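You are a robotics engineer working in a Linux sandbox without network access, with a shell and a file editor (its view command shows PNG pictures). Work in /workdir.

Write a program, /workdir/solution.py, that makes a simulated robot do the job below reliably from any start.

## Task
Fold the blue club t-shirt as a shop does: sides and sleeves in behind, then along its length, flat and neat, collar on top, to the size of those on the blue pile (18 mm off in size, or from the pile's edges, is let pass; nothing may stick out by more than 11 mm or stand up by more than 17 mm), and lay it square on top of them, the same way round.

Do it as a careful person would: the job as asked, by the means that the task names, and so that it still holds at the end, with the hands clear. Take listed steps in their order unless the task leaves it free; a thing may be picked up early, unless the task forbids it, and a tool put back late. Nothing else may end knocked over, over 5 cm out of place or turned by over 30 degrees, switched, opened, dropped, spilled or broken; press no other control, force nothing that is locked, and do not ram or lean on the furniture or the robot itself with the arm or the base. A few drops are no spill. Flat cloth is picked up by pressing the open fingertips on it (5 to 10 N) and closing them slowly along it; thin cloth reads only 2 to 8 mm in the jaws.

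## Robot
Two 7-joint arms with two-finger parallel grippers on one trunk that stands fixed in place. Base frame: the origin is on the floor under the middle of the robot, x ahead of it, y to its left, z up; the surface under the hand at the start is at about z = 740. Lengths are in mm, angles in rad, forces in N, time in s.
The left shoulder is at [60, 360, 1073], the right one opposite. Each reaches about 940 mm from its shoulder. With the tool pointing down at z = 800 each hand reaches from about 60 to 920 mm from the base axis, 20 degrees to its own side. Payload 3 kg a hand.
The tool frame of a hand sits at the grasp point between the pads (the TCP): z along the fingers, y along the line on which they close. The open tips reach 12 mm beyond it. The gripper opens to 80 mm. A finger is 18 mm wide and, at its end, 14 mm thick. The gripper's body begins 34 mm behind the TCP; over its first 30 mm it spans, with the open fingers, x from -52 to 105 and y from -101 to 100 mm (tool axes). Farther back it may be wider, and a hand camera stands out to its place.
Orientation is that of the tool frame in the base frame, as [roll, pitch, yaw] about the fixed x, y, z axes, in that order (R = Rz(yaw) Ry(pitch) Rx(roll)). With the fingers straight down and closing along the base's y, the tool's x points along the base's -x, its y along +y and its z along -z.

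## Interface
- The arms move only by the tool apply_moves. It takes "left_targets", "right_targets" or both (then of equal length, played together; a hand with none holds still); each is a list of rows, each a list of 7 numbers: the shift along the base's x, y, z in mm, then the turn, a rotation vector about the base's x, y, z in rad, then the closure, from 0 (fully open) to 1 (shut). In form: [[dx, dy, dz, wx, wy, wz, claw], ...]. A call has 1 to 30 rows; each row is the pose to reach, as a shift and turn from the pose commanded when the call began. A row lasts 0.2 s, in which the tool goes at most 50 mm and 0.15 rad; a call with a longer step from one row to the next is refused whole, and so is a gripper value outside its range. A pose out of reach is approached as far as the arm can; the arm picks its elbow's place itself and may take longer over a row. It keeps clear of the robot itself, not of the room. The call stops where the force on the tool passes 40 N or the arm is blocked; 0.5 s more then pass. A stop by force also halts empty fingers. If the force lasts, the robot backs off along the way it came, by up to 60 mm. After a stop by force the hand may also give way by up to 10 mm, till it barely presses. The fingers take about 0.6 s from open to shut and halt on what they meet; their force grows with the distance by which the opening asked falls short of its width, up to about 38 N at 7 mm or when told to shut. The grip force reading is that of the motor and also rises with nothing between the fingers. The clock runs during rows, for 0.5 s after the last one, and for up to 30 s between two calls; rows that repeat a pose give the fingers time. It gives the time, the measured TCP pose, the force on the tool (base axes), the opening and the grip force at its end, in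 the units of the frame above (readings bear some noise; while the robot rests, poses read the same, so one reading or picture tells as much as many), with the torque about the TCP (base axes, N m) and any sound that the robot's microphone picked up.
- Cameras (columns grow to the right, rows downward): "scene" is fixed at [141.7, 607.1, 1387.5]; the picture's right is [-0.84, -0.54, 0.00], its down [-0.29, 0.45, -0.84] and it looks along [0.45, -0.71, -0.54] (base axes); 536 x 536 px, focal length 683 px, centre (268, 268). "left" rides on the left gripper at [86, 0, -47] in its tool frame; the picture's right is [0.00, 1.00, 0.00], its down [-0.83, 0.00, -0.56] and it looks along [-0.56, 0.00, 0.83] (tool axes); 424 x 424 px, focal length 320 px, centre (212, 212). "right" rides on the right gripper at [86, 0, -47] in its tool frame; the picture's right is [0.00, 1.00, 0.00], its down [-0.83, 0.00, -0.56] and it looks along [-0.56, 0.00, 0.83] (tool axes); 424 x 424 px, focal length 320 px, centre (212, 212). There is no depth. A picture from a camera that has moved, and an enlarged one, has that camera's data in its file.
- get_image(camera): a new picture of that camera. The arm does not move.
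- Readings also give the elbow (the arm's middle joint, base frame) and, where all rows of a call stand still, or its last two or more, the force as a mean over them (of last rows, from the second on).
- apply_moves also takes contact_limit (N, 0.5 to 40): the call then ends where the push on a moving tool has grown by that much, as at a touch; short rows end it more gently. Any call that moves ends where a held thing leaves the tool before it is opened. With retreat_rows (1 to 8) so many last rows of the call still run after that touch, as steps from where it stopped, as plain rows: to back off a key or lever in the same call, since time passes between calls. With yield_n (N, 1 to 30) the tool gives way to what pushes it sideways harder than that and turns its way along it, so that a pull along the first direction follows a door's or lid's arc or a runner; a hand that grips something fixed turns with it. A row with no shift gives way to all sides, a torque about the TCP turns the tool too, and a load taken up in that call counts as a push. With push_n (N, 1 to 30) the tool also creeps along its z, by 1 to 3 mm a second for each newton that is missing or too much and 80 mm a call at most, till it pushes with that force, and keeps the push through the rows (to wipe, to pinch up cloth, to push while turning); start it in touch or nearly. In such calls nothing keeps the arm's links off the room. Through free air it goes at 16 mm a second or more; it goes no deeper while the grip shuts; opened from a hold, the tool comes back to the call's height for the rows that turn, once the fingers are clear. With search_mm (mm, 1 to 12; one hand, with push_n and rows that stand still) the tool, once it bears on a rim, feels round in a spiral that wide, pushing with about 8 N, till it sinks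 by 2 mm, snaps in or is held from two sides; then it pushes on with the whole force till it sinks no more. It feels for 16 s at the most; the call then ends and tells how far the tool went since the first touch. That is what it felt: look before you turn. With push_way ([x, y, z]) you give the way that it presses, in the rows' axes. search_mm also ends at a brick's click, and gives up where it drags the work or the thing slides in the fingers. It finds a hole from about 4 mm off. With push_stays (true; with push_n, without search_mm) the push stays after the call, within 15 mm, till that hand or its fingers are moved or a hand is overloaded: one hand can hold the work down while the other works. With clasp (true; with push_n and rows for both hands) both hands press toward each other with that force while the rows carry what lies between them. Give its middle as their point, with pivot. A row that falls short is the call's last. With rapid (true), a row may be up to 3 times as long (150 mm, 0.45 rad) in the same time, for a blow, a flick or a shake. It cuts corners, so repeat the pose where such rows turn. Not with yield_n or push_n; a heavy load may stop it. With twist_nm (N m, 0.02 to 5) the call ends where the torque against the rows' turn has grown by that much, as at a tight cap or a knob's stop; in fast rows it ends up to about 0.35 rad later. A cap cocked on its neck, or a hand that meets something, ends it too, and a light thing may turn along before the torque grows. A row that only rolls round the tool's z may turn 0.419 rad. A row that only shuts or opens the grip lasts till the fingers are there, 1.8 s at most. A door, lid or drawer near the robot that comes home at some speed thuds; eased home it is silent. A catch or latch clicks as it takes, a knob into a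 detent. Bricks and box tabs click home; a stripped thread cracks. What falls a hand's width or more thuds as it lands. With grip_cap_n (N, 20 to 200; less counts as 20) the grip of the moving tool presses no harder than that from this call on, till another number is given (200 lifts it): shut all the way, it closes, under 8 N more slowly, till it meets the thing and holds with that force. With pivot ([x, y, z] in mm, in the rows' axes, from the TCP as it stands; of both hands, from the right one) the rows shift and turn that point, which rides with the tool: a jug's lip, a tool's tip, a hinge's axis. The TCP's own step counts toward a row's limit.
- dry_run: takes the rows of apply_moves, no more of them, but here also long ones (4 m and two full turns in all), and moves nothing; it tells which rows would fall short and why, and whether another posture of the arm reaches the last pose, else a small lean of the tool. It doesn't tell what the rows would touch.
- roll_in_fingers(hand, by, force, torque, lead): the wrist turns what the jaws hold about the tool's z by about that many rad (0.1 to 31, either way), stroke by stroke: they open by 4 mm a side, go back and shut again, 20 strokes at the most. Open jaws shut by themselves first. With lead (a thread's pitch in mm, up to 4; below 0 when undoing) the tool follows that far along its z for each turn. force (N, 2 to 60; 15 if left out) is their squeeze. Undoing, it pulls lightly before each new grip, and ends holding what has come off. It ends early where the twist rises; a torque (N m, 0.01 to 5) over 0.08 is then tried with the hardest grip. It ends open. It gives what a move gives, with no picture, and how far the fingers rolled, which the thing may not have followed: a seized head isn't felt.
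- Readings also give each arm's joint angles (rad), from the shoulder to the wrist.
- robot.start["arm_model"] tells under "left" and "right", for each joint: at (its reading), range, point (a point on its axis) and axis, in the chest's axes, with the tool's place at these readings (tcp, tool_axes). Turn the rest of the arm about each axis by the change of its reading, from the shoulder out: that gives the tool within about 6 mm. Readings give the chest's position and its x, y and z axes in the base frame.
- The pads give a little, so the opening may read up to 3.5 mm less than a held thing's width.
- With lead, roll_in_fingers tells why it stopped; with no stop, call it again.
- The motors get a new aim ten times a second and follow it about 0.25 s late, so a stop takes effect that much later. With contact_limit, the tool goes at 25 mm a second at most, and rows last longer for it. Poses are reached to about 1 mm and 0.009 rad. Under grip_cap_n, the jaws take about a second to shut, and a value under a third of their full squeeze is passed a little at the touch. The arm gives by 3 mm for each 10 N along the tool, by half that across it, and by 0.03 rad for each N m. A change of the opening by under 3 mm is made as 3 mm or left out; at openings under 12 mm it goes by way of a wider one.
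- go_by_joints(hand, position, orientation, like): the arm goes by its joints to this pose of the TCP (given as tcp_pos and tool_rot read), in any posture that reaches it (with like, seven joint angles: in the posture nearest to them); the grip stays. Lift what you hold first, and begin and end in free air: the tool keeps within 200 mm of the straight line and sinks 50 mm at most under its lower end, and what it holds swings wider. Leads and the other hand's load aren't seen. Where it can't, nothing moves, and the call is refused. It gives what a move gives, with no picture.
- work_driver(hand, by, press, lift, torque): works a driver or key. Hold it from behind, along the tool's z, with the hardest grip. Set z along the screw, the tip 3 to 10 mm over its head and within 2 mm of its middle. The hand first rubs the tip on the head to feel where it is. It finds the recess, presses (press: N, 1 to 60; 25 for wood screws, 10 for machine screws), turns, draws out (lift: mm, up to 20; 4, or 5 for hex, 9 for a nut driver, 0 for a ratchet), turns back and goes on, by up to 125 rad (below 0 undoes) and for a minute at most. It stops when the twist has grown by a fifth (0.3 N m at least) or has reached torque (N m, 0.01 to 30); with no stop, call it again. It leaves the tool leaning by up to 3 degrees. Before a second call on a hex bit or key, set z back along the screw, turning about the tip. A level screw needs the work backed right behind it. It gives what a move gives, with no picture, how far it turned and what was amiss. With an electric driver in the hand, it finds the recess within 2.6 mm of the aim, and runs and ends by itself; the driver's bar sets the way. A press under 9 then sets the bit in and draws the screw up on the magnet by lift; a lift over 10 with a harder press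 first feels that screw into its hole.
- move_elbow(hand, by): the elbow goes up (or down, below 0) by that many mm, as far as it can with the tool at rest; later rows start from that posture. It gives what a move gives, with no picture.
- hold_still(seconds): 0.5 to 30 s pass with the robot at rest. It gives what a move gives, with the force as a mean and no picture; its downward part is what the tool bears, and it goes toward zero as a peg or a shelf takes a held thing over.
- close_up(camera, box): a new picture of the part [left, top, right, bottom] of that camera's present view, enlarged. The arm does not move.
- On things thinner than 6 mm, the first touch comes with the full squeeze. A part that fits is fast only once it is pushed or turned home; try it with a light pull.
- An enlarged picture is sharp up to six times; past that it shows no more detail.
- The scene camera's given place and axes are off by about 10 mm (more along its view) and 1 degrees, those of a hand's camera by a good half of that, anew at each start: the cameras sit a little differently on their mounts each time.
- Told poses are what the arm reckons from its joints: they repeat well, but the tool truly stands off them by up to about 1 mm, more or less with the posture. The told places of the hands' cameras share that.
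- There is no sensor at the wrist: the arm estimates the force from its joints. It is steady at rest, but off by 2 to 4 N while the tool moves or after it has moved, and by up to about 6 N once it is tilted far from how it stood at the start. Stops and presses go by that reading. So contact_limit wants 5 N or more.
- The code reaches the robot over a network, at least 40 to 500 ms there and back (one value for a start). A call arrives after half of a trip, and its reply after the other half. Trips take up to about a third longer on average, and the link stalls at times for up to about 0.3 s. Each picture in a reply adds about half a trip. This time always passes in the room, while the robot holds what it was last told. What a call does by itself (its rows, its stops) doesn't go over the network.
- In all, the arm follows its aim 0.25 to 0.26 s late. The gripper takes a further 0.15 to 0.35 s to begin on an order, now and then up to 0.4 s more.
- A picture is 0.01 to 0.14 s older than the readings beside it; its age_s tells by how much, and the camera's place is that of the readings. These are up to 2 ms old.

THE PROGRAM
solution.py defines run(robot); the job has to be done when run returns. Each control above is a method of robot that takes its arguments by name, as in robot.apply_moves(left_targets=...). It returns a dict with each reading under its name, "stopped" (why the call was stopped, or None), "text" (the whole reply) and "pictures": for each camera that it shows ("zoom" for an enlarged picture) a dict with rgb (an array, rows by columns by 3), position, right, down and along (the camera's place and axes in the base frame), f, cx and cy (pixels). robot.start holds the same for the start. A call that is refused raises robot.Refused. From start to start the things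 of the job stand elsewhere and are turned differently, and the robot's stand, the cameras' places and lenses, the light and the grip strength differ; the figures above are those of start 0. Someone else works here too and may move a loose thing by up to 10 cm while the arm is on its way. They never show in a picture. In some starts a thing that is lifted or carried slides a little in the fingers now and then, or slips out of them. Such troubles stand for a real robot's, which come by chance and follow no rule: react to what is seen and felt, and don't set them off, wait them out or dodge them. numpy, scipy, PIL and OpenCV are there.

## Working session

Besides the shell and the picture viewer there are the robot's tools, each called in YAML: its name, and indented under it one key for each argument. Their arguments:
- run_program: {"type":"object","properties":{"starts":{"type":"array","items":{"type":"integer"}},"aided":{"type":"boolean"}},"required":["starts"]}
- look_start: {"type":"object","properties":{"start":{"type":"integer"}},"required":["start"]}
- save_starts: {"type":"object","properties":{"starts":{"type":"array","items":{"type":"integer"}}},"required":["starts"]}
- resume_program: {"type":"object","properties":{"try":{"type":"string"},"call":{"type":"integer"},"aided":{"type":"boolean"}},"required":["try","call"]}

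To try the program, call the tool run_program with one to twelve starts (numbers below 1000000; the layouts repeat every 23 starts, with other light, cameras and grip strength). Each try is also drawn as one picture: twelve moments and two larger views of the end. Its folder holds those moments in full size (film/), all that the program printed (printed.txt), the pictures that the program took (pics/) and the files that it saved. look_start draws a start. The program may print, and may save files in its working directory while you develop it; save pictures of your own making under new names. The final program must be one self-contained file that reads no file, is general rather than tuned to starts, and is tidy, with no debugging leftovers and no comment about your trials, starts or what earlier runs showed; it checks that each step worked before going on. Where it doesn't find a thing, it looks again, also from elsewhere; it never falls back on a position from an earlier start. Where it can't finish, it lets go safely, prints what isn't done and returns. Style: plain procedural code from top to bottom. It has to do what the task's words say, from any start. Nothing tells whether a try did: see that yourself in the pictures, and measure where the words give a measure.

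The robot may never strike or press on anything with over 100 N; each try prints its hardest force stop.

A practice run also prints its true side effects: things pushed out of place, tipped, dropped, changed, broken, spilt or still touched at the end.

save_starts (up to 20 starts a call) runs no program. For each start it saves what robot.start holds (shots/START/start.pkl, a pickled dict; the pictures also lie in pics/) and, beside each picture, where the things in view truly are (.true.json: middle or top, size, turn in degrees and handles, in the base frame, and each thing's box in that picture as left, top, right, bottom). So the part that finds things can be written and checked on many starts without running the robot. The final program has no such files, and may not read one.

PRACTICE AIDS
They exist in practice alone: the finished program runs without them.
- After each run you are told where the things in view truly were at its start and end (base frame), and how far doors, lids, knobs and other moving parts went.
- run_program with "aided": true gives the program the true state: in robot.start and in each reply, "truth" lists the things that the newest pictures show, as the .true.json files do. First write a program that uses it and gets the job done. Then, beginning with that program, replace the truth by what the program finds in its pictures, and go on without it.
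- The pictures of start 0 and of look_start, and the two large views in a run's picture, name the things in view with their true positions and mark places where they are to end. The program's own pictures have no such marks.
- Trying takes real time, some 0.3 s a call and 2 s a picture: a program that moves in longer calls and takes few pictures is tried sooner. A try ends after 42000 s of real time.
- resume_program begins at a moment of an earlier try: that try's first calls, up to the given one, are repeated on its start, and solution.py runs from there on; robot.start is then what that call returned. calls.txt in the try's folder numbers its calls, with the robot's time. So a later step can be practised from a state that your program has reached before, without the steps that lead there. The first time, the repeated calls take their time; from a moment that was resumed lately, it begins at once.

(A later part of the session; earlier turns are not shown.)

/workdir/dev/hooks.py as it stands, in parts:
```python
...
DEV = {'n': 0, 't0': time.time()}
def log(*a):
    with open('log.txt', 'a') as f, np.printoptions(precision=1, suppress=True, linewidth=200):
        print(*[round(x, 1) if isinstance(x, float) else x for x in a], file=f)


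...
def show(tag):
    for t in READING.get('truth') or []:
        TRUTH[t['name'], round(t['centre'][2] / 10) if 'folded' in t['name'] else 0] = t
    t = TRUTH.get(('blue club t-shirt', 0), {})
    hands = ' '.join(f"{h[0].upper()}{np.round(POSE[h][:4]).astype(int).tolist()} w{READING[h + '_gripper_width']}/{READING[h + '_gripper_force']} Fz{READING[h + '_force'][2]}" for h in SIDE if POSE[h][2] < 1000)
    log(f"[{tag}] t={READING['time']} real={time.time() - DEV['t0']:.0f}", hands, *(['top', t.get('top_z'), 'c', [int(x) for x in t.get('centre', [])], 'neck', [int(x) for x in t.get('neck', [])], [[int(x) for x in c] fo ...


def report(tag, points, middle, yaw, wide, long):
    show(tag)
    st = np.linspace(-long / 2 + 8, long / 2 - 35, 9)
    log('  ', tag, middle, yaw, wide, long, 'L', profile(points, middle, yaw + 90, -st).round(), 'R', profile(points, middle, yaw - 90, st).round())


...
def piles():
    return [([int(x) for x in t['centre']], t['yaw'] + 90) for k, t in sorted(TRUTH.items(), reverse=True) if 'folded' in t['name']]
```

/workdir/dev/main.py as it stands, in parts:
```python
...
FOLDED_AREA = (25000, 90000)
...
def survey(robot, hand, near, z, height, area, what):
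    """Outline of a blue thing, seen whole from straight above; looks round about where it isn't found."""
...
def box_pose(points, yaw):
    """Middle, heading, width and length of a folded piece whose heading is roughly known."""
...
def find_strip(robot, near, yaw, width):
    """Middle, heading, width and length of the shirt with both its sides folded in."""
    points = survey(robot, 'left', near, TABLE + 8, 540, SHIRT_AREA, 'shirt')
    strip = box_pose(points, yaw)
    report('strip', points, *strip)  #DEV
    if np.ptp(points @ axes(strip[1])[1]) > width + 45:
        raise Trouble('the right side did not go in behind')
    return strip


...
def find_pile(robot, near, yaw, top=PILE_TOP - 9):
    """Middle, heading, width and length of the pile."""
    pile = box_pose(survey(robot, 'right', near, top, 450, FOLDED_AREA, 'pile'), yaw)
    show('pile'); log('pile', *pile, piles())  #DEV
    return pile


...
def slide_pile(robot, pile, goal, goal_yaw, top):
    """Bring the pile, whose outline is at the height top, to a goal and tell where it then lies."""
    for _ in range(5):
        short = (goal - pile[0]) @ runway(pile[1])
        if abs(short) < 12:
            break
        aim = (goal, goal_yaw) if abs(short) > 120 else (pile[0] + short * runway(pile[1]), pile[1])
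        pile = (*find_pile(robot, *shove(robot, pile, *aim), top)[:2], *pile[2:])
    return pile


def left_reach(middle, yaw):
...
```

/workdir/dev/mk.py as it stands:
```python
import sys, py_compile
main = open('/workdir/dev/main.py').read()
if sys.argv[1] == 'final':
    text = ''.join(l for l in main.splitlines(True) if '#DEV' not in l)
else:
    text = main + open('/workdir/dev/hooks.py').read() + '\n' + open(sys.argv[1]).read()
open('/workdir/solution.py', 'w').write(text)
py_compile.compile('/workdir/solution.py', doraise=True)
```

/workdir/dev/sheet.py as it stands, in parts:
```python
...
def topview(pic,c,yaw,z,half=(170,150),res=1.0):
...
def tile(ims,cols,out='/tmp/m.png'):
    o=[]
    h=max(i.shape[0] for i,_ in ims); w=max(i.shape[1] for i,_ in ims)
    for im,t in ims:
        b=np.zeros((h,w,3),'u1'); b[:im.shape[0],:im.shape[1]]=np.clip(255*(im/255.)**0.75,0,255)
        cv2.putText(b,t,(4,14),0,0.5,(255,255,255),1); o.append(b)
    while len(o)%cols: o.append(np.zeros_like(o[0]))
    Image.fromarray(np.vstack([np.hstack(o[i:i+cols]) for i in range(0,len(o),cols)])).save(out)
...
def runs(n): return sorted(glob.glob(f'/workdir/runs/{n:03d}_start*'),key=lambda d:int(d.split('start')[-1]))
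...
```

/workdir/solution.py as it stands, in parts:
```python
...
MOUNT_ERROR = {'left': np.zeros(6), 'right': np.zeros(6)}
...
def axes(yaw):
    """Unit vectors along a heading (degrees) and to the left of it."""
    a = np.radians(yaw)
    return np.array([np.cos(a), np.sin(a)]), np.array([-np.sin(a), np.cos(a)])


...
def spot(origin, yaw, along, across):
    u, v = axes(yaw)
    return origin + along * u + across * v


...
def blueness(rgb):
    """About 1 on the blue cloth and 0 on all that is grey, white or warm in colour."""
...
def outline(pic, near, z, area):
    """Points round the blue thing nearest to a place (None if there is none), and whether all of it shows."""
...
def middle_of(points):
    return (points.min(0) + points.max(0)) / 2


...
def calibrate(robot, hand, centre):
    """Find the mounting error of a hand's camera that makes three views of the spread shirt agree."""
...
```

```bash
cd /workdir/dev; python - <<'E'
s=open('main.py').read()
def rep(a,b):
    global s
    assert s.count(a)==1,(a,s.count(a)); s=s.replace(a,b)
rep("""    pile = box_pose(survey(robot, 'right', near, top, 450, FOLDED_AREA, 'pile'), yaw)
    show('pile'); log('pile', *pile, piles())  #DEV
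    return pile
""","""    return box_pose(survey(robot, 'right', near, top, 450, FOLDED_AREA, 'pile'), yaw)
""")
rep("""*pile[2:])
    return pile
""","""*pile[2:])
        show('pile'); log('pile', *pile, piles())  #DEV
    return pile
""")
rep("""    strip = box_pose(points, yaw)
    report('strip', points, *strip)  #DEV
""","""    strip = box_pose(points, yaw)
    report('strip', points, *strip)  #DEV
""")
open('main.py','w').write(s)
E
cp main.py main_c9.py; python mk.py final; sed -i 's/^os.system(.cut -c1-230 log.txt.)/os.system("cut -c1-230 log.txt 2>\/dev\/null"); print("end")/' fake.py; for s in 3 9 17; do python fake.py $s; done; sed -n '/^def do_job/,$p' ../solution.py; ls ../runs/024_start423/pics | tail -12; ls ../runs/018_start304/pics | tail -5; md5sum ../solution.py
```

```text
end
end
end
def do_job(robot):
    shirt = middle_of(survey(robot, 'left', LOOK_AHEAD, TABLE + 2, 600, SHIRT_AREA, 'shirt'))
    calibrate(robot, 'right', shirt)
    home = find_pile(robot, LOOK_RIGHT, 0)
    calibrate(robot, 'left', shirt)
    width = home[2] - SPRING

    hem, yaw, length = fold_left(robot, shirt, width)
    middle, yaw = fold_right(robot, hem, yaw, length, width)
    strip = find_strip(robot, middle, yaw, width)

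    home = find_pile(robot, *home[:2])
    pile = slide_pile(robot, home, *station_for(home), PILE_TOP - 9)
    try:
        if left_reach(*pile[:2]) > REACH + 25:
            raise Trouble('the pile could not be brought within reach of both hands')
        fold_onto_pile(robot, strip, pile)
        press_edges(robot, pile)
        beyond = overhang(robot, pile)
        if beyond > 25:
            print(f'Not done: the shirt lies about {beyond:.0f} mm beyond an edge of the pile.')
    except Trouble as why:
        print(f'Not done: {why}.')
        pile = find_pile(robot, *pile[:2])
    pile = slide_pile(robot, pile, *home[:2], PILE_TOP + 12)
    if np.linalg.norm(pile[0] - home[0]) > 30:
        raise Trouble('the pile is not back in its place')


def run(robot):
    take_readings(robot.start)
    try:
        do_job(robot)
    except Trouble as why:
        print(f'Not done: {why}.')
    for hand in SIDE:
        park(robot, hand)
146_right.json
146_right.png
149_right.json
149_right.png
151_right.json
151_right.png
153_right.json
153_right.png
155_right.json
155_right.png
172_right.json
172_right.png
190_right.png
192_right.json
192_right.png
201_right.json
201_right.png
cc61ee5b77cd088208db8b242f0590e4  ../solution.py
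```

run_program:
  starts: [500,501,502,503,504,505,506,507,508,509,510,511]

```text
start 500: the program ran to its end; ended at 269 s after 124 calls; force stops 0; side effects: none; picture: runs/025_start500/film.png
truly, at the start (base frame, mm): blue club t-shirt middle [544.0, 9.0, 742.0], its own corners (two of the hem, then the upper outer ends) [[277.0, 180.0, 742.0], [292.0, -184.0, 743.0], [682.0, -260.0, 743.0], [660.0, 288.0, 743.0]], the middle of its top edge [768.0, 18.0, 742.0], 100% lying open; folded blue t-shirt middle [665.0, -410.0, 771.0], turned -100.0 degrees; folded blue t-shirt middle [675.0, -415.0, 750.0], turned -102.0 degrees
truly, at the end (base frame, mm): blue club t-shirt middle [663.0, -422.0, 794.0], its own corners (two of the hem, then the upper outer ends) [[793.0, -426.0, 789.0], [774.0, -461.0, 790.0], [711.0, -371.0, 797.0], [718.0, -401.0, 791.0]], the middle of its top edge [781.0, -449.0, 791.0], 27% lying open; address label middle [530.0, -650.0, 815.0], turned -90.0 degrees; green wheel box middle [408.0, -655.0, 760.0], turned -90.0 degrees; red motor box middle [308.0, -612.0, 764.0], turned -90.0 degrees; label feeder middle [556.0, -650.0, 777.0], turned -90.0 degrees; blue servo box middle [310.0, -694.0, 757.0], turned -90.0 degrees; folded blue t-shirt middle [671.0, -417.0, 771.0], turned -98.0 degrees; brown carton left wall middle [415.0, -830.0, 748.0], turned to 2.0 degrees (shut 90.0, open 0.0); brown carton left top flap middle [500.0, -830.0, 748.0], turned to 0.0 degrees (shut 90.0, open 0.0); brown carton left bottom flap middle [330.0, -830.0, 748.0], turned to 0.0 degrees (shut 90.0, open 0.0); folded blue t-shirt middle [678.0, -431.0, 750.0], turned -100.0 degrees; brown carton middle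 [415.0, -865.0, 742.0], turned -90.0 degrees; brown carton front top flap middle [504.0, -865.0, 742.0], turned to 0.0 degrees (shut 90.0, open 0.0)
truly, parts that move: brown carton left wall turns from 90 (shut) to 0 (open) degrees: 2 at the start, 2 to 2 on the way, 2 at the end; brown carton left top flap turns from 90 (shut) to 0 (open) degrees: 0 at the start, 0 to 0 on the way, 0 at the end; brown carton left bottom flap turns from 90 (shut) to 0 (open) degrees: 0 at the start, 0 to 0 on the way, 0 at the end; brown carton front top flap turns from 90 (shut) to 0 (open) degrees: 0 at the start, 0 to 0 on the way, 0 at the end

start 501: the program ran to its end; ended at 300 s after 129 calls; force stops 0; side effects: none; picture: runs/025_start501/film.png
truly, at the start (base frame, mm): blue club t-shirt middle [539.0, -72.0, 742.0], its own corners (two of the hem, then the upper outer ends) [[253.0, 65.0, 742.0], [313.0, -295.0, 743.0], [709.0, -322.0, 743.0], [619.0, 219.0, 743.0]], the middle of its top edge [760.0, -35.0, 742.0], 100% lying open; folded blue t-shirt middle [564.0, -547.0, 771.0], turned -102.0 degrees; folded blue t-shirt middle [573.0, -550.0, 750.0], turned -104.0 degrees
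truly, at the end (base frame, mm): blue club t-shirt middle [558.0, -553.0, 793.0], its own corners (two of the hem, then the upper outer ends) [[691.0, -521.0, 792.0], [678.0, -612.0, 792.0], [616.0, -527.0, 806.0], [612.0, -536.0, 790.0]], the middle of its top edge [670.0, -579.0, 794.0], 28% lying open; folded blue t-shirt middle [561.0, -550.0, 771.0], turned -101.0 degrees; folded blue t-shirt middle [567.0, -564.0, 750.0], turned -102.0 degrees; address label middle [530.0, -800.0, 815.0], turned -90.0 degrees; red motor box middle [308.0, -762.0, 764.0], turned -90.0 degrees; green wheel box middle [408.0, -805.0, 760.0], turned -90.0 degrees; label feeder middle [556.0, -800.0, 777.0], turned -90.0 degrees; blue servo box middle [310.0, -844.0, 757.0], turned -90.0 degrees
truly, parts that move: brown carton left top flap turns from 90 (shut) to 0 (open) degrees: 0 at the start, 0 to 0 on the way, 0 at the end; brown carton left wall turns from 90 (shut) to 0 (open) degrees: 2 at the start, 2 to 2 on the way, 2 at the end; brown carton front top flap turns from 90 (shut) to 0 (open) degrees: 0 at the start, 0 to 0 on the way, 0 at the end; brown carton left bottom flap turns from 90 (shut) to 0 (open) degrees: 0 at the start, 0 to 0 on the way, 0 at the end; brown carton front bottom flap turns from 90 (shut) to 0 (open) degrees: 0 at the start, 0 to 0 on the way, 0 at the end

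start 502: the program ran to its end; ended at 255 s after 125 calls; force stops 0; side effects: none; picture: runs/025_start502/film.png
truly, at the start (base frame, mm): blue club t-shirt middle [532.0, 142.0, 742.0], its own corners (two of the hem, then the upper outer ends) [[274.0, 326.0, 742.0], [271.0, -39.0, 743.0], [657.0, -133.0, 743.0], [661.0, 415.0, 743.0]], the middle of its top edge [756.0, 140.0, 742.0], 100% lying open; folded blue t-shirt middle [593.0, -384.0, 771.0], turned -86.0 degrees; folded blue t-shirt middle [604.0, -377.0, 750.0], turned -89.0 degrees
truly, at the end (base frame, mm): blue club t-shirt middle [596.0, -388.0, 794.0], its own corners (two of the hem, then the upper outer ends) [[721.0, -304.0, 792.0], [724.0, -399.0, 790.0], [646.0, -342.0, 806.0], [638.0, -356.0, 795.0]], the middle of its top edge [711.0, -378.0, 795.0], 27% lying open; address label middle [530.0, -600.0, 815.0], turned -90.0 degrees; green wheel box middle [408.0, -605.0, 760.0], turned -90.0 degrees; red motor box middle [308.0, -562.0, 764.0], turned -90.0 degrees; label feeder middle [556.0, -600.0, 777.0], turned -90.0 degrees; blue servo box middle [310.0, -644.0, 757.0], turned -90.0 degrees; folded blue t-shirt middle [595.0, -388.0, 771.0], turned -86.0 degrees; brown carton left wall middle [415.0, -780.0, 748.0], turned to 2.0 degrees (shut 90.0, open 0.0); brown carton left top flap middle [500.0, -780.0, 748.0], turned to 0.0 degrees (shut 90.0, open 0.0); brown carton left bottom flap middle [330.0, -780.0, 748.0], turned to 0.0 degrees (shut 90.0, open 0.0); folded blue t-shirt middle [608.0, -388.0, 750.0], turned -86.0 degrees; brown carton middle [415.0, -815.0, 742.0], turned -90.0 degrees; brown carton front top flap middle [504.0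, -815.0, 742.0], turned to 0.0 degrees (shut 90.0, open 0.0); brown carton front bottom flap middle [326.0, -815.0, 742.0], turned to 0.0 degrees (shut 90.0, open 0.0)
truly, parts that move: brown carton left top flap turns from 90 (shut) to 0 (open) degrees: 0 at the start, 0 to 0 on the way, 0 at the end; brown carton left wall turns from 90 (shut) to 0 (open) degrees: 2 at the start, 2 to 2 on the way, 2 at the end; brown carton front top flap turns from 90 (shut) to 0 (open) degrees: 0 at the start, 0 to 0 on the way, 0 at the end; brown carton left bottom flap turns from 90 (shut) to 0 (open) degrees: 0 at the start, 0 to 0 on the way, 0 at the end; brown carton front bottom flap turns from 90 (shut) to 0 (open) degrees: 0 at the start, 0 to 0 on the way, 0 at the end

start 503: the program ran to its end; ended at 270 s after 123 calls; force stops 0; side effects: none; picture: runs/025_start503/film.png
truly, at the start (base frame, mm): blue club t-shirt middle [538.0, 30.0, 742.0], its own corners (two of the hem, then the upper outer ends) [[313.0, 254.0, 742.0], [251.0, -106.0, 743.0], [616.0, -262.0, 743.0], [709.0, 279.0, 743.0]], the middle of its top edge [759.0, -8.0, 742.0], 100% lying open; folded blue t-shirt middle [655.0, -451.0, 771.0], turned -80.0 degrees; folded blue t-shirt middle [666.0, -438.0, 750.0], turned -83.0 degrees
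truly, at the end (base frame, mm): blue club t-shirt middle [657.0, -455.0, 794.0], its own corners (two of the hem, then the upper outer ends) [[768.0, -345.0, 798.0], [793.0, -486.0, 789.0], [707.0, -424.0, 798.0], [702.0, -456.0, 787.0]], the middle of its top edge [768.0, -434.0, 789.0], 29% lying open; address label middle [530.0, -700.0, 815.0], turned -90.0 degrees; red motor box middle [308.0, -662.0, 764.0], turned -90.0 degrees; green wheel box middle [408.0, -705.0, 760.0], turned -90.0 degrees; label feeder middle [556.0, -700.0, 777.0], turned -90.0 degrees; blue servo box middle [310.0, -744.0, 757.0], turned -90.0 degrees; folded blue t-shirt middle [658.0, -456.0, 771.0], turned -81.0 degrees; folded blue t-shirt middle [669.0, -453.0, 750.0], turned -81.0 degrees; brown carton left wall middle [415.0, -880.0, 748.0], turned to 2.0 degrees (shut 90.0, open 0.0)
truly, parts that move: brown carton left top flap turns from 90 (shut) to 0 (open) degrees: 0 at the start, 0 to 0 on the way, 0 at the end; brown carton left wall turns from 90 (shut) to 0 (open) degrees: 2 at the start, 2 to 2 on the way, 2 at the end

start 504: the program ran to its end; ended at 260 s after 129 calls; force stops 0; side effects: none; picture: runs/025_start504/film.png
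truly, at the start (base frame, mm): blue club t-shirt middle [572.0, -89.0, 742.0], its own corners (two of the hem, then the upper outer ends) [[313.0, 94.0, 742.0], [312.0, -271.0, 743.0], [699.0, -363.0, 743.0], [699.0, 185.0, 743.0]], the middle of its top edge [796.0, -89.0, 742.0], 100% lying open
truly, at the end (base frame, mm): blue club t-shirt middle [705.0, -532.0, 793.0], its own corners (two of the hem, then the upper outer ends) [[832.0, -477.0, 788.0], [835.0, -555.0, 792.0], [764.0, -510.0, 800.0], [745.0, -499.0, 792.0]], the middle of its top edge [821.0, -528.0, 796.0], 28% lying open; red motor box middle [358.0, -712.0, 764.0], turned -90.0 degrees; address label middle [580.0, -750.0, 815.0], turned -90.0 degrees; green wheel box middle [458.0, -755.0, 760.0], turned -90.0 degrees; blue servo box middle [360.0, -794.0, 757.0], turned -90.0 degrees; label feeder middle [606.0, -750.0, 777.0], turned -90.0 degrees; folded blue t-shirt middle [707.0, -529.0, 771.0], turned -85.0 degrees; folded blue t-shirt middle [718.0, -528.0, 750.0], turned -86.0 degrees
truly, parts that move: brown carton left top flap turns from 90 (shut) to 0 (open) degrees: 0 at the start, 0 to 0 on the way, 0 at the end; brown carton front top flap turns from 90 (shut) to 0 (open) degrees: 0 at the start, 0 to 0 on the way, 0 at the end; brown carton left wall turns from 90 (shut) to 0 (open) degrees: 2 at the start, 2 to 2 on the way, 2 at the end

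start 505: the program ran to its end; ended at 266 s after 130 calls; force stops 0; side effects: none; picture: runs/025_start505/film.png
truly, at the start (base frame, mm): blue club t-shirt middle [579.0, -81.0, 742.0], its own corners (two of the hem, then the upper outer ends) [[336.0, 124.0, 742.0], [304.0, -239.0, 743.0], [681.0, -365.0, 743.0], [730.0, 182.0, 743.0]], the middle of its top edge [802.0, -100.0, 742.0], 100% lying open; folded blue t-shirt middle [617.0, -561.0, 771.0], turned -83.0 degrees; folded blue t-shirt middle [629.0, -551.0, 750.0], turned -86.0 degrees
truly, at the end (base frame, mm): blue club t-shirt middle [608.0, -574.0, 793.0], its own corners (two of the hem, then the upper outer ends) [[712.0, -509.0, 786.0], [723.0, -582.0, 787.0], [662.0, -519.0, 796.0], [646.0, -553.0, 786.0]], the middle of its top edge [730.0, -553.0, 784.0], 28% lying open; folded blue t-shirt middle [620.0, -568.0, 771.0], turned -81.0 degrees; red motor box middle [358.0, -762.0, 764.0], turned -90.0 degrees; folded blue t-shirt middle [632.0, -565.0, 750.0], turned -82.0 degrees; address label middle [580.0, -800.0, 815.0], turned -90.0 degrees; green wheel box middle [458.0, -805.0, 760.0], turned -90.0 degrees; label feeder middle [606.0, -800.0, 777.0], turned -90.0 degrees; blue servo box middle [360.0, -844.0, 757.0], turned -90.0 degrees
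truly, parts that move: brown carton left top flap turns from 90 (shut) to 0 (open) degrees: 0 at the start, 0 to 0 on the way, 0 at the end; brown carton left wall turns from 90 (shut) to 0 (open) degrees: 2 at the start, 2 to 2 on the way, 2 at the end; brown carton front top flap turns from 90 (shut) to 0 (open) degrees: 0 at the start, 0 to 0 on the way, 0 at the end; brown carton left bottom flap turns from 90 (shut) to 0 (open) degrees: 0 at the start, 0 to 0 on the way, 0 at the end; brown carton front bottom flap turns from 90 (shut) to 0 (open) degrees: 0 at the start, 0 to 0 on the way, 0 at the end

start 506: the program ran to its end; ended at 245 s after 122 calls; force stops 0; side effects: none; picture: runs/025_start506/film.png
truly, at the start (base frame, mm): blue club t-shirt middle [577.0, 89.0, 742.0], its own corners (two of the hem, then the upper outer ends) [[311.0, 263.0, 742.0], [324.0, -102.0, 743.0], [713.0, -181.0, 743.0], [694.0, 368.0, 743.0]], the middle of its top edge [801.0, 97.0, 742.0], 100% lying open; folded blue t-shirt middle [579.0, -407.0, 771.0], turned -84.0 degrees; folded blue t-shirt middle [592.0, -398.0, 750.0], turned -87.0 degrees
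truly, at the end (base frame, mm): blue club t-shirt middle [575.0, -412.0, 794.0], its own corners (two of the hem, then the upper outer ends) [[700.0, -338.0, 789.0], [700.0, -447.0, 789.0], [611.0, -363.0, 800.0], [615.0, -372.0, 792.0]], the middle of its top edge [695.0, -399.0, 791.0], 28% lying open; address label middle [530.0, -650.0, 815.0], turned -90.0 degrees; green wheel box middle [408.0, -655.0, 760.0], turned -90.0 degrees; red motor box middle [308.0, -612.0, 764.0], turned -90.0 degrees; label feeder middle [556.0, -650.0, 777.0], turned -90.0 degrees; blue servo box middle [310.0, -694.0, 757.0], turned -90.0 degrees; folded blue t-shirt middle [583.0, -409.0, 771.0], turned -83.0 degrees; folded blue t-shirt middle [595.0, -408.0, 750.0], turned -84.0 degrees; brown carton left wall middle [415.0, -830.0, 748.0], turned to 2.0 degrees (shut 90.0, open 0.0); brown carton left top flap middle [500.0, -830.0, 748.0], turned to 0.0 degrees (shut 90.0, open 0.0); brown carton left bottom flap middle [330.0, -830.0, 748.0], turned to 0.0 degrees (shut 90.0, open 0.0); brown carton middle [415.0, -865.0, 742.0], turned -90.0 degrees; brown carton front top flap middle [504.0, -865.0, 742.0], turned to 0.0 degrees (shut 90.0, open 0.0)
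truly, parts that move: brown carton left wall turns from 90 (shut) to 0 (open) degrees: 2 at the start, 2 to 2 on the way, 2 at the end; brown carton left top flap turns from 90 (shut) to 0 (open) degrees: 0 at the start, 0 to 0 on the way, 0 at the end; brown carton front top flap turns from 90 (shut) to 0 (open) degrees: 0 at the start, 0 to 0 on the way, 0 at the end; brown carton left bottom flap turns from 90 (shut) to 0 (open) degrees: 0 at the start, 0 to 0 on the way, 0 at the end

start 507: the program ran to its end; ended at 263 s after 127 calls; force stops 0; side effects: none; picture: runs/025_start507/film.png
truly, at the start (base frame, mm): blue club t-shirt middle [507.0, -2.0, 742.0], its own corners (two of the hem, then the upper outer ends) [[257.0, 192.0, 742.0], [239.0, -172.0, 743.0], [620.0, -283.0, 743.0], [647.0, 265.0, 743.0]], the middle of its top edge [731.0, -13.0, 742.0], 100% lying open; folded blue t-shirt middle [717.0, -397.0, 771.0], turned -65.0 degrees; folded blue t-shirt middle [725.0, -388.0, 750.0], turned -68.0 degrees
truly, at the end (base frame, mm): blue club t-shirt middle [718.0, -401.0, 793.0], its own corners (two of the hem, then the upper outer ends) [[806.0, -294.0, 796.0], [849.0, -380.0, 792.0], [759.0, -358.0, 800.0], [755.0, -361.0, 786.0]], the middle of its top edge [821.0, -354.0, 791.0], 29% lying open; address label middle [530.0, -650.0, 815.0], turned -90.0 degrees; green wheel box middle [408.0, -655.0, 760.0], turned -90.0 degrees; red motor box middle [308.0, -612.0, 764.0], turned -90.0 degrees; label feeder middle [556.0, -650.0, 777.0], turned -90.0 degrees; blue servo box middle [310.0, -694.0, 757.0], turned -90.0 degrees; brown carton left wall middle [415.0, -830.0, 748.0], turned to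 2.0 degrees (shut 90.0, open 0.0); brown carton left top flap middle [500.0, -830.0, 748.0], turned to 0.0 degrees (shut 90.0, open 0.0); brown carton left bottom flap middle [330.0, -830.0, 748.0], turned to 0.0 degrees (shut 90.0, open 0.0); brown carton middle [415.0, -865.0, 742.0], turned -90.0 degrees; folded blue t-shirt middle [720.0, -399.0, 771.0], turned -65.0 degrees; brown carton front top flap middle [504.0, -865.0, 742.0], turned to 0.0 degrees (shut 90.0, open 0.0)
truly, parts that move: brown carton left top flap turns from 90 (shut) to 0 (open) degrees: 0 at the start, 0 to 0 on the way, 0 at the end; brown carton left bottom flap turns from 90 (shut) to 0 (open) degrees: 0 at the start, 0 to 0 on the way, 0 at the end; brown carton left wall turns from 90 (shut) to 0 (open) degrees: 2 at the start, 2 to 2 on the way, 2 at the end; brown carton front top flap turns from 90 (shut) to 0 (open) degrees: 0 at the start, 0 to 0 on the way, 0 at the end

start 508: the program ran to its end; ended at 287 s after 136 calls; force stops 0; side effects: none; picture: runs/025_start508/film.png
truly, at the start (base frame, mm): blue club t-shirt middle [510.0, 38.0, 742.0], its own corners (two of the hem, then the upper outer ends) [[241.0, 207.0, 742.0], [260.0, -157.0, 743.0], [651.0, -229.0, 743.0], [623.0, 319.0, 743.0]], the middle of its top edge [734.0, 50.0, 742.0], 100% lying open; folded blue t-shirt middle [714.0, -428.0, 771.0], turned -90.0 degrees; folded blue t-shirt middle [723.0, -425.0, 750.0], turned -93.0 degrees
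truly, at the end (base frame, mm): blue club t-shirt middle [714.0, -437.0, 794.0], its own corners (two of the hem, then the upper outer ends) [[844.0, -408.0, 792.0], [843.0, -455.0, 797.0], [760.0, -391.0, 801.0], [765.0, -393.0, 791.0]], the middle of its top edge [820.0, -476.0, 802.0], 26% lying open; address label middle [530.0, -700.0, 815.0], turned -90.0 degrees; red motor box middle [308.0, -662.0, 764.0], turned -90.0 degrees; green wheel box middle [408.0, -705.0, 760.0], turned -90.0 degrees; label feeder middle [556.0, -700.0, 777.0], turned -90.0 degrees; blue servo box middle [310.0, -744.0, 757.0], turned -90.0 degrees; folded blue t-shirt middle [721.0, -426.0, 771.0], turned -89.0 degrees; brown carton left wall middle [415.0, -880.0, 748.0], turned to 2.0 degrees (shut 90.0, open 0.0)
truly, parts that move: brown carton left top flap turns from 90 (shut) to 0 (open) degrees: 0 at the start, 0 to 0 on the way, 0 at the end; brown carton front top flap turns from 90 (shut) to 0 (open) degrees: 0 at the start, 0 to 0 on the way, 0 at the end; brown carton left wall turns from 90 (shut) to 0 (open) degrees: 2 at the start, 2 to 2 on the way, 2 at the end

start 509: the program ran to its end; ended at 283 s after 131 calls; force stops 0; side effects: none; picture: runs/025_start509/film.png
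truly, at the start (base frame, mm): blue club t-shirt middle [531.0, -52.0, 742.0], its own corners (two of the hem, then the upper outer ends) [[247.0, 91.0, 742.0], [301.0, -270.0, 743.0], [697.0, -305.0, 743.0], [616.0, 238.0, 743.0]], the middle of its top edge [753.0, -19.0, 742.0], 100% lying open; folded blue t-shirt middle [555.0, -565.0, 771.0], turned -75.0 degrees; folded blue t-shirt middle [565.0, -552.0, 750.0], turned -78.0 degrees
truly, at the end (base frame, mm): blue club t-shirt middle [558.0, -574.0, 793.0], its own corners (two of the hem, then the upper outer ends) [[669.0, -500.0, 793.0], [692.0, -579.0, 791.0], [591.0, -509.0, 796.0], [597.0, -534.0, 794.0]], the middle of its top edge [670.0, -548.0, 793.0], 27% lying open; folded blue t-shirt middle [558.0, -569.0, 771.0], turned -75.0 degrees; folded blue t-shirt middle [569.0, -565.0, 750.0], turned -75.0 degrees; address label middle [530.0, -800.0, 815.0], turned -90.0 degrees; red motor box middle [308.0, -762.0, 764.0], turned -90.0 degrees; green wheel box middle [408.0, -805.0, 760.0], turned -90.0 degrees; label feeder middle [556.0, -800.0, 777.0], turned -90.0 degrees; blue servo box middle [310.0, -844.0, 757.0], turned -90.0 degrees
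truly, parts that move: brown carton left wall turns from 90 (shut) to 0 (open) degrees: 2 at the start, 2 to 2 on the way, 2 at the end; brown carton front bottom flap turns from 90 (shut) to 0 (open) degrees: 0 at the start, 0 to 0 on the way, 0 at the end; brown carton left top flap turns from 90 (shut) to 0 (open) degrees: 0 at the start, 0 to 0 on the way, 0 at the end; brown carton front top flap turns from 90 (shut) to 0 (open) degrees: 0 at the start, 0 to 0 on the way, 0 at the end

start 510: the program ran to its end; ended at 250 s after 124 calls; force stops 0; side effects: none; picture: runs/025_start510/film.png
truly, at the start (base frame, mm): blue club t-shirt middle [557.0, 49.0, 742.0], its own corners (two of the hem, then the upper outer ends) [[329.0, 269.0, 742.0], [272.0, -91.0, 743.0], [639.0, -242.0, 743.0], [725.0, 300.0, 743.0]], the middle of its top edge [778.0, 14.0, 742.0], 100% lying open; folded blue t-shirt middle [525.0, -415.0, 771.0], turned -85.0 degrees; folded blue t-shirt middle [537.0, -408.0, 750.0], turned -88.0 degrees
truly, at the end (base frame, mm): blue club t-shirt middle [522.0, -423.0, 793.0], its own corners (two of the hem, then the upper outer ends) [[637.0, -357.0, 793.0], [641.0, -446.0, 791.0], [571.0, -379.0, 801.0], [584.0, -449.0, 791.0]], the middle of its top edge [639.0, -408.0, 791.0], 28% lying open; address label middle [530.0, -650.0, 815.0], turned -90.0 degrees; green wheel box middle [408.0, -655.0, 760.0], turned -90.0 degrees; red motor box middle [308.0, -612.0, 764.0], turned -90.0 degrees; label feeder middle [556.0, -650.0, 777.0], turned -90.0 degrees; folded blue t-shirt middle [527.0, -422.0, 771.0], turned -85.0 degrees; blue servo box middle [310.0, -694.0, 757.0], turned -90.0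 degrees; folded blue t-shirt middle [539.0, -422.0, 750.0], turned -86.0 degrees; brown carton left wall middle [415.0, -830.0, 748.0], turned to 2.0 degrees (shut 90.0, open 0.0); brown carton left top flap middle [500.0, -830.0, 748.0], turned to 0.0 degrees (shut 90.0, open 0.0); brown carton left bottom flap middle [330.0, -830.0, 748.0], turned to 0.0 degrees (shut 90.0, open 0.0); brown carton middle [415.0, -865.0, 742.0], turned -90.0 degrees; brown carton front top flap middle [504.0, -865.0, 742.0], turned to 0.0 degrees (shut 90.0, open 0.0)
truly, parts that move: brown carton left wall turns from 90 (shut) to 0 (open) degrees: 2 at the start, 2 to 2 on the way, 2 at the end; brown carton left top flap turns from 90 (shut) to 0 (open) degrees: 0 at the start, 0 to 0 on the way, 0 at the end; brown carton left bottom flap turns from 90 (shut) to 0 (open) degrees: 0 at the start, 0 to 0 on the way, 0 at the end; brown carton front top flap turns from 90 (shut) to 0 (open) degrees: 0 at the start, 0 to 0 on the way, 0 at the end; brown carton front bottom flap turns from 90 (shut) to 0 (open) degrees: 0 at the start, 0 to 0 on the way, 0 at the end

start 511: the program ran to its end; ended at 230 s after 124 calls; force stops 0; side effects: none; picture: runs/025_start511/film.png
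truly, at the start (base frame, mm): blue club t-shirt middle [584.0, 133.0, 742.0], its own corners (two of the hem, then the upper outer ends) [[277.0, 211.0, 742.0], [407.0, -130.0, 743.0], [801.0, -78.0, 743.0], [605.0, 435.0, 743.0]], the middle of its top edge [794.0, 213.0, 742.0], 100% lying open; folded blue t-shirt middle [655.0, -333.0, 771.0], turned -93.0 degrees; folded blue t-shirt middle [664.0, -333.0, 750.0], turned -96.0 degrees
truly, at the end (base frame, mm): blue club t-shirt middle [655.0, -342.0, 794.0], its own corners (two of the hem, then the upper outer ends) [[791.0, -262.0, 791.0], [778.0, -387.0, 789.0], [710.0, -302.0, 800.0], [701.0, -338.0, 786.0]], the middle of its top edge [770.0, -340.0, 790.0], 28% lying open; address label middle [530.0, -600.0, 815.0], turned -90.0 degrees; green wheel box middle [408.0, -605.0, 760.0], turned -90.0 degrees; red motor box middle [308.0, -562.0, 764.0], turned -90.0 degrees; label feeder middle [556.0, -600.0, 777.0], turned -90.0 degrees; blue servo box middle [310.0, -644.0, 757.0], turned -90.0 degrees; brown carton left wall middle [415.0, -780.0, 748.0], turned to 2.0 degrees (shut 90.0, open 0.0); brown carton left top flap middle [500.0, -780.0, 748.0], turned to 0.0 degrees (shut 90.0, open 0.0); brown carton left bottom flap middle [330.0, -780.0, 748.0], turned to 0.0 degrees (shut 90.0, open 0.0); brown carton middle [415.0, -815.0, 742.0], turned -90.0 degrees; brown carton front top flap middle [504.0, -815.0, 742.0], turned to 0.0 degrees (shut 90.0, open 0.0); brown carton front bottom flap middle [326.0, -815.0, 742.0], turned to 0.0 degrees (shut 90.0, open 0.0); folded blue t-shirt middle [659.0, -339.0, 771.0], turned -91.0 degrees
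truly, parts that move: brown carton left wall turns from 90 (shut) to 0 (open) degrees: 2 at the start, 2 to 2 on the way, 2 at the end; brown carton left bottom flap turns from 90 (shut) to 0 (open) degrees: 0 at the start, 0 to 0 on the way, 0 at the end; brown carton left top flap turns from 90 (shut) to 0 (open) degrees: 0 at the start, 0 to 0 on the way, 0 at the end; brown carton front top flap turns from 90 (shut) to 0 (open) degrees: 0 at the start, 0 to 0 on the way, 0 at the end; brown carton front bottom flap turns from 90 (shut) to 0 (open) degrees: 0 at the start, 0 to 0 on the way, 0 at the end
```

```bash
cd /workdir/runs; ls 025_start500 025_start500/pics | xargs; cat 025_start500/pics/$(ls 025_start500/pics | grep json | tail -1); cat 025_start5*/printed.txt | head; cat ../dev/hmap.py
```

```text
025_start500: calls.txt film film.png pics printed.txt solution.py 025_start500/pics: 000_left.json 000_left.png 000_right.json 000_right.png 000_scene.json 000_scene.png 004_left.json 004_left.png 006_left.json 006_left.png 010_right.json 010_right.png 012_right.json 012_right.png 015_right.json 015_right.png 018_right.json 018_right.png 022_left.json 022_left.png 024_left.json 024_left.png 027_left.json 027_left.png 029_left.json 029_left.png 037_left.json 037_left.png 038_right.json 038_right.png 056_left.json 056_left.png 064_left.json 064_left.png 065_right.json 065_right.png 082_left.json 082_left.png 085_right.json 085_right.png 088_right.json 088_right.png 102_right.json 102_right.png 106_left.json 106_left.png 113_left.json 113_left.png 115_right.json 115_right.png 138_right.json 138_right.png 140_right.json 140_right.png 154_right.json 154_right.png
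{"position": [687.9, -466.4, 1189.5], "right": [1.0, 0.0012, 0.0024], "down": [0.0012, -1.0, 0.0034], "along": [0.0024, -0.0034, -1.0], "f": 319.6, "cx": 212.0, "cy": 212.0, "age_s": 0.043}import sys; sys.path.insert(0,'/workdir/dev')
from sheet import *
def hmap(paths,c,yaw,floor,half=(150,135),res=1.0):
    pics=[load(p) for p in paths]
    for p in pics:
        g=np.log(p['rgb'].astype('f4').mean(2)+5); b=cv2.GaussianBlur(g,(0,0),0.7)-cv2.GaussianBlur(g,(0,0),4)
        p['raw']=p['rgb']; p['rgb']=b
    zs=np.arange(-2,62,1.0); cost=[]
    for z in zs:
        vs=[topview(p,c,yaw,floor+z,half,res) for p in pics]
        vs=[v/np.sqrt(cv2.GaussianBlur(v*v,(0,0),3)+2e-5) for v in vs]
        cost.append(cv2.GaussianBlur(np.var(vs,axis=0).astype('f4'),(0,0),3.5))
    H=cv2.medianBlur(zs[np.argmin(cost,0)].astype('f4'),5)
    p=dict(pics[0],rgb=pics[0]['raw']); im=topview(p,c,yaw,floor+15,half,res)
    m=cv2.morphologyEx((im[...,2].astype(int)>im[...,0]).astype('u1'),cv2.MORPH_CLOSE,np.ones((3,3)))
    cs=cv2.findContours(m,0,1)[0]; m[:]=0; cv2.drawContours(m,[max(cs,key=cv2.contourArea)],-1,1,-1)
    m=cv2.erode(m,np.ones((7,7)))>0
    col=cv2.applyColorMap(np.uint8(np.clip(H/45*255,0,255)),cv2.COLORMAP_TURBO)[...,::-1].copy(); col[~m]=0
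    return im,col,np.percentile(H[m],[10,50,75,90,97,99.5])
def grab(d,tag):
    import re
    l=[x for x in open(d+'/log.txt') if x.startswith('   '+tag)][-1]
    n=[float(x) for x in re.findall(r'-?\d+\.?\d*',l)]
    return n[:2],n[2]
if __name__=='__main__':
    A=[];B=[]
    for d in runs(int(sys.argv[1])):
        f=files(d,sys.argv[2])[-5:]
        if not f: continue
        c,yaw=grab(d,sys.argv[3])
        im,col,q=hmap(f,c,yaw,float(sys.argv[4]))
        print(d[-8:],q); A.append((im,d.split('start')[-1])); B.append((col,''))
    n=min(6,len(A)); o=[]
    for i in range(0,len(A),n):
        pad=[(A[0][0]*0,'')]*(n-len(A[i:i+n])); o+=A[i:i+n]+pad+B[i:i+n]+pad
    tile(o,n)
```

```bash
cd /workdir/dev; cat > judge.py <<'E'
import sys,glob,json,numpy as np,cv2,importlib.util
from PIL import Image
from sheet import topview,tile,runs
spec=importlib.util.spec_from_file_location('sol','/workdir/dev/main_final.py'); S=importlib.util.module_from_spec(spec); spec.loader.exec_module(S)
def load(j):
    p={k:np.array(v) if isinstance(v,list) else v for k,v in json.load(open(j)).items()}
    p['rgb']=np.array(Image.open(j[:-4]+'png').convert('RGB')); p['hand']='right'; p['blue']=S.blueness(p['rgb']); return p
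def foot(p,z): return (p['position']+(z-p['position'][2])/p['along'][2]*p['along'])[:2]
A=[];B=[];C=[]
for d in runs(int(sys.argv[1])):
    P=[load(j) for j in sorted(glob.glob(d+'/pics/*_right.json'))[1:]]
    it=iter(P[:3]*2); S.look_down=lambda *a,**k: next(it); S.MOUNT_ERROR['right']=np.zeros(6)
    c=S.middle_of(S.outline(P[2],foot(P[2],742),742,(15000,1e9))[0]); S.calibrate(None,'right',c)
    for p in P: p['err']=S.MOUNT_ERROR['right']
    k=[i for i,p in enumerate(P) if p['along'][2]<-0.99 and 1130<p['position'][2]<1172 and i>3]
    if not k: print(d,'no overhang picture'); continue
    over=P[k[-1]]; before=[p for p in P[:k[0]] if p['along'][2]<-0.99 and 1180<p['position'][2]<1235][-1]
    home=S.box_pose(S.outline(P[3],foot(P[3],772),772,S.FOLDED_AREA)[0],0)
    m,yaw,w,l=S.box_pose(S.outline(before,foot(before,772),772,S.FOLDED_AREA)[0],10); m=S.spot(m,yaw,3,2)
    pts=S.outline(over,m,797,S.FOLDED_AREA)[0]; b=S.box_pose(pts,yaw)
    u,v=((pts-m)@np.column_stack(S.axes(yaw))).T
    print(d[-3:],f'size {np.ptp(v):.0f}x{np.ptp(u):.0f} (pile 215x244) edges: crease {-u.min()-122:+.0f} collar {u.max()-122:+.0f} left {v.max()-107.5:+.0f} right {-v.min()-107.5:+.0f} turn {b[1]-yaw:+.1f} hover looks {sum(p["position"][2]<990 for p in P)}',open(d+'/printed.txt').read().strip())
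    im=topview(over,m,yaw,797,(150,135)).copy(); cv2.rectangle(im,(28,28),(242,272),(255,0,0),1); A.append((im,d[-3:]))
    near=P[k[-1]+1]; B.append((cv2.resize(near['rgb'],(270,270),interpolation=cv2.INTER_AREA),''))
o=[]
for i in range(0,len(A),6):
    pad=[(A[0][0]*0,'')]*(6-len(A[i:i+6])); o+=A[i:i+6]+pad+B[i:i+6]+pad
tile(o,6)
E
cp ../solution.py main_final.py; python judge.py 25
```

```text
500 size 208x254 (pile 215x244) edges: crease +3 collar +7 left -10 right +3 turn -2.2 hover looks 5 
501 size 216x245 (pile 215x244) edges: crease -3 collar +4 left -4 right +6 turn -0.0 hover looks 5 
502 size 213x249 (pile 215x244) edges: crease -3 collar +8 left -6 right +4 turn -1.5 hover looks 5 
503 size 225x246 (pile 215x244) edges: crease -2 collar +4 left -1 right +11 turn -3.0 hover looks 5 
504 size 222x248 (pile 215x244) edges: crease -2 collar +5 left -7 right +14 turn -3.3 hover looks 5 
505 size 218x250 (pile 215x244) edges: crease +6 collar -0 left -2 right +5 turn +0.9 hover looks 5 
506 size 222x250 (pile 215x244) edges: crease +4 collar +2 left +0 right +7 turn -0.5 hover looks 5 
507 size 225x247 (pile 215x244) edges: crease -1 collar +4 left +2 right +8 turn +0.5 hover looks 5 
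508 size 217x243 (pile 215x244) edges: crease +2 collar -2 left -11 right +13 turn -5.0 hover looks 6 
509 size 213x246 (pile 215x244) edges: crease -3 collar +5 left -12 right +10 turn -3.1 hover looks 5 
510 size 220x245 (pile 215x244) edges: crease -1 collar +2 left +3 right +2 turn +1.1 hover looks 5 
511 size 219x252 (pile 215x244) edges: crease +1 collar +8 left -2 right +7 turn -0.3 hover looks 5 
```

View /tmp/m.png

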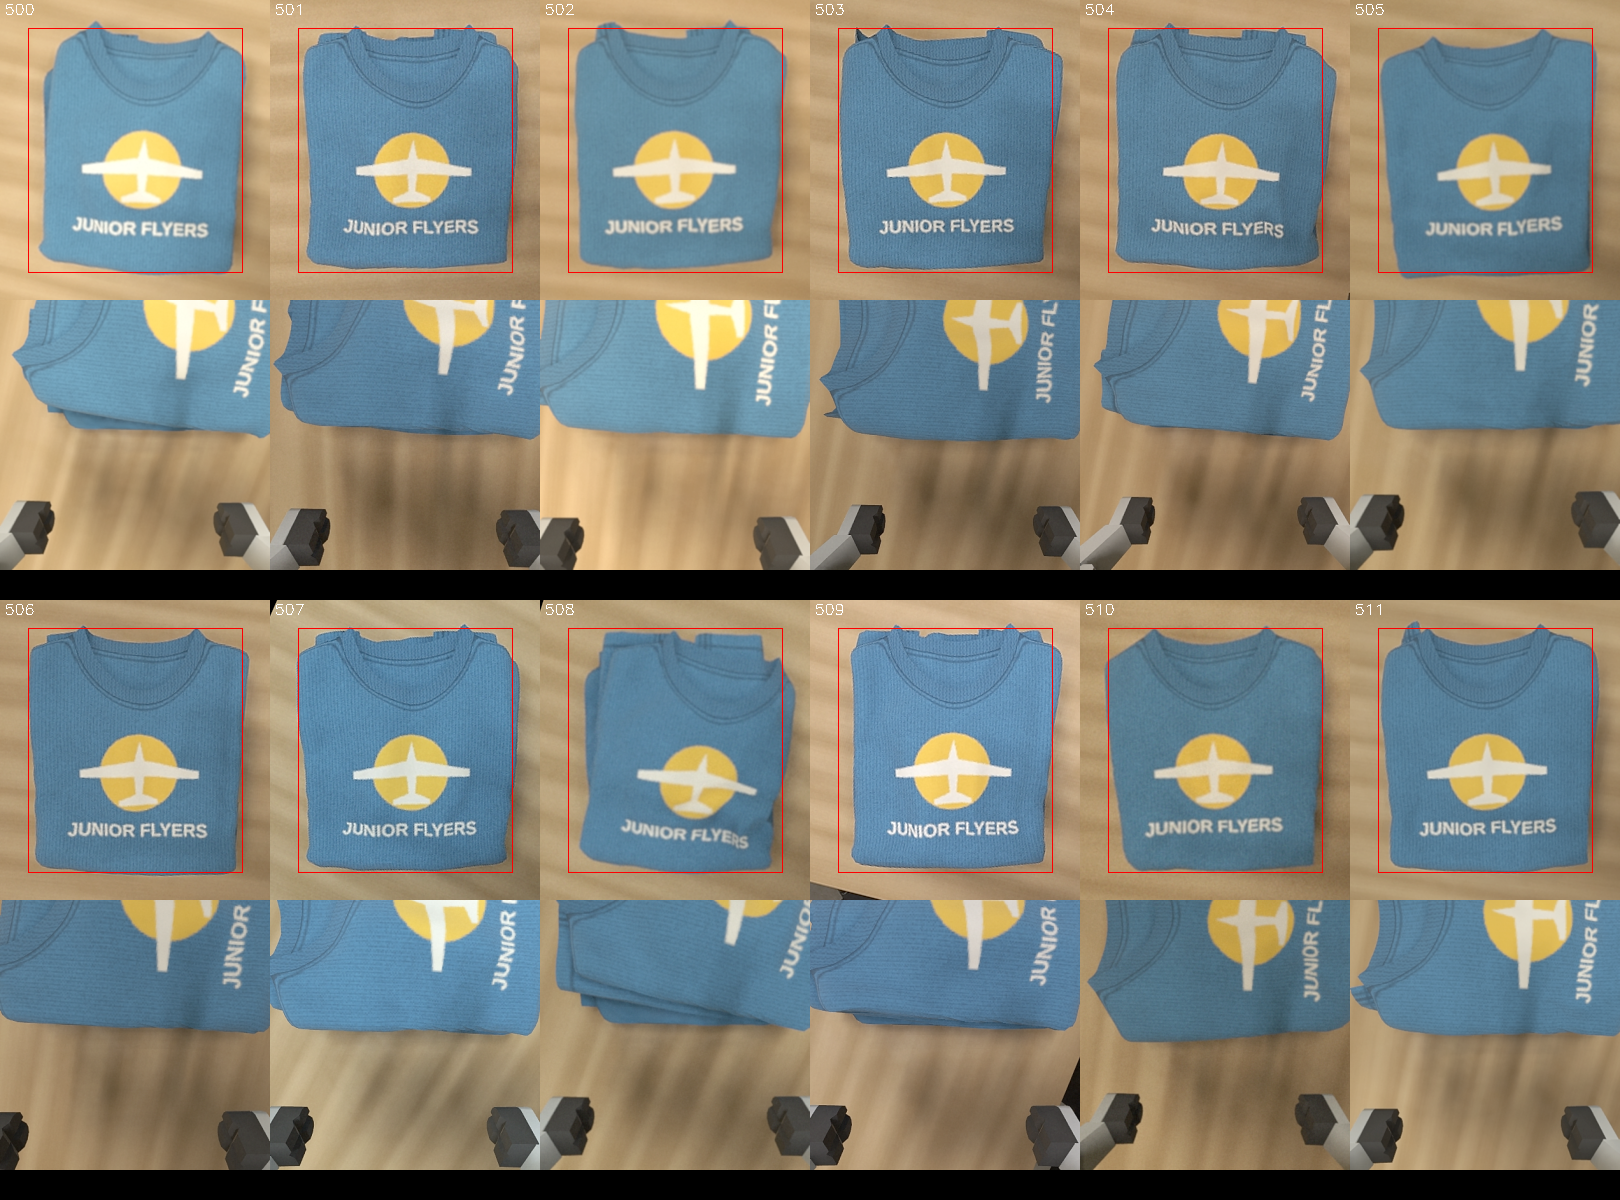

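```bash
cd /workdir; md5sum solution.py; wc -l solution.py; ls runs | tail -15; ls runs/025_start508 runs/025_start508/pics runs/025_start508/film; cat runs/025_start508/printed.txt | head -50
```

```text
cc61ee5b77cd088208db8b242f0590e4  solution.py
669 solution.py
024_start421
024_start422
024_start423
025_start500
025_start501
025_start502
025_start503
025_start504
025_start505
025_start506
025_start507
025_start508
025_start509
025_start510
025_start511
runs/025_start508:
calls.txt
film
film.png
pics
printed.txt
solution.py

runs/025_start508/film:
00_0s.png
01_17s.png
02_35s.png
03_54s.png
04_73s.png
05_95s.png
06_121s.png
07_144s.png
08_171s.png
09_209s.png
10_247s.png
11_287s.png

runs/025_start508/pics:
000_left.json
000_left.png
000_right.json
000_right.png
000_scene.json
000_scene.png
004_left.json
004_left.png
008_right.json
008_right.png
010_right.json
010_right.png
013_right.json
013_right.png
016_right.json
016_right.png
018_right.json
018_right.png
022_left.json
022_left.png
025_left.json
025_left.png
027_left.json
027_left.png
029_left.json
029_left.png
037_left.json
037_left.png
038_right.json
038_right.png
057_left.json
057_left.png
064_left.json
064_left.png
065_right.json
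065_right.png
083_left.json
083_left.png
087_right.json
087_right.png
089_right.json
089_right.png
105_right.json
105_right.png
109_left.json
109_left.png
116_left.json
116_left.png
117_right.json
117_right.png
140_right.json
140_right.png
142_right.json
142_right.png
156_right.json
156_right.png
158_right.json
158_right.png
168_right.json
168_right.png
```

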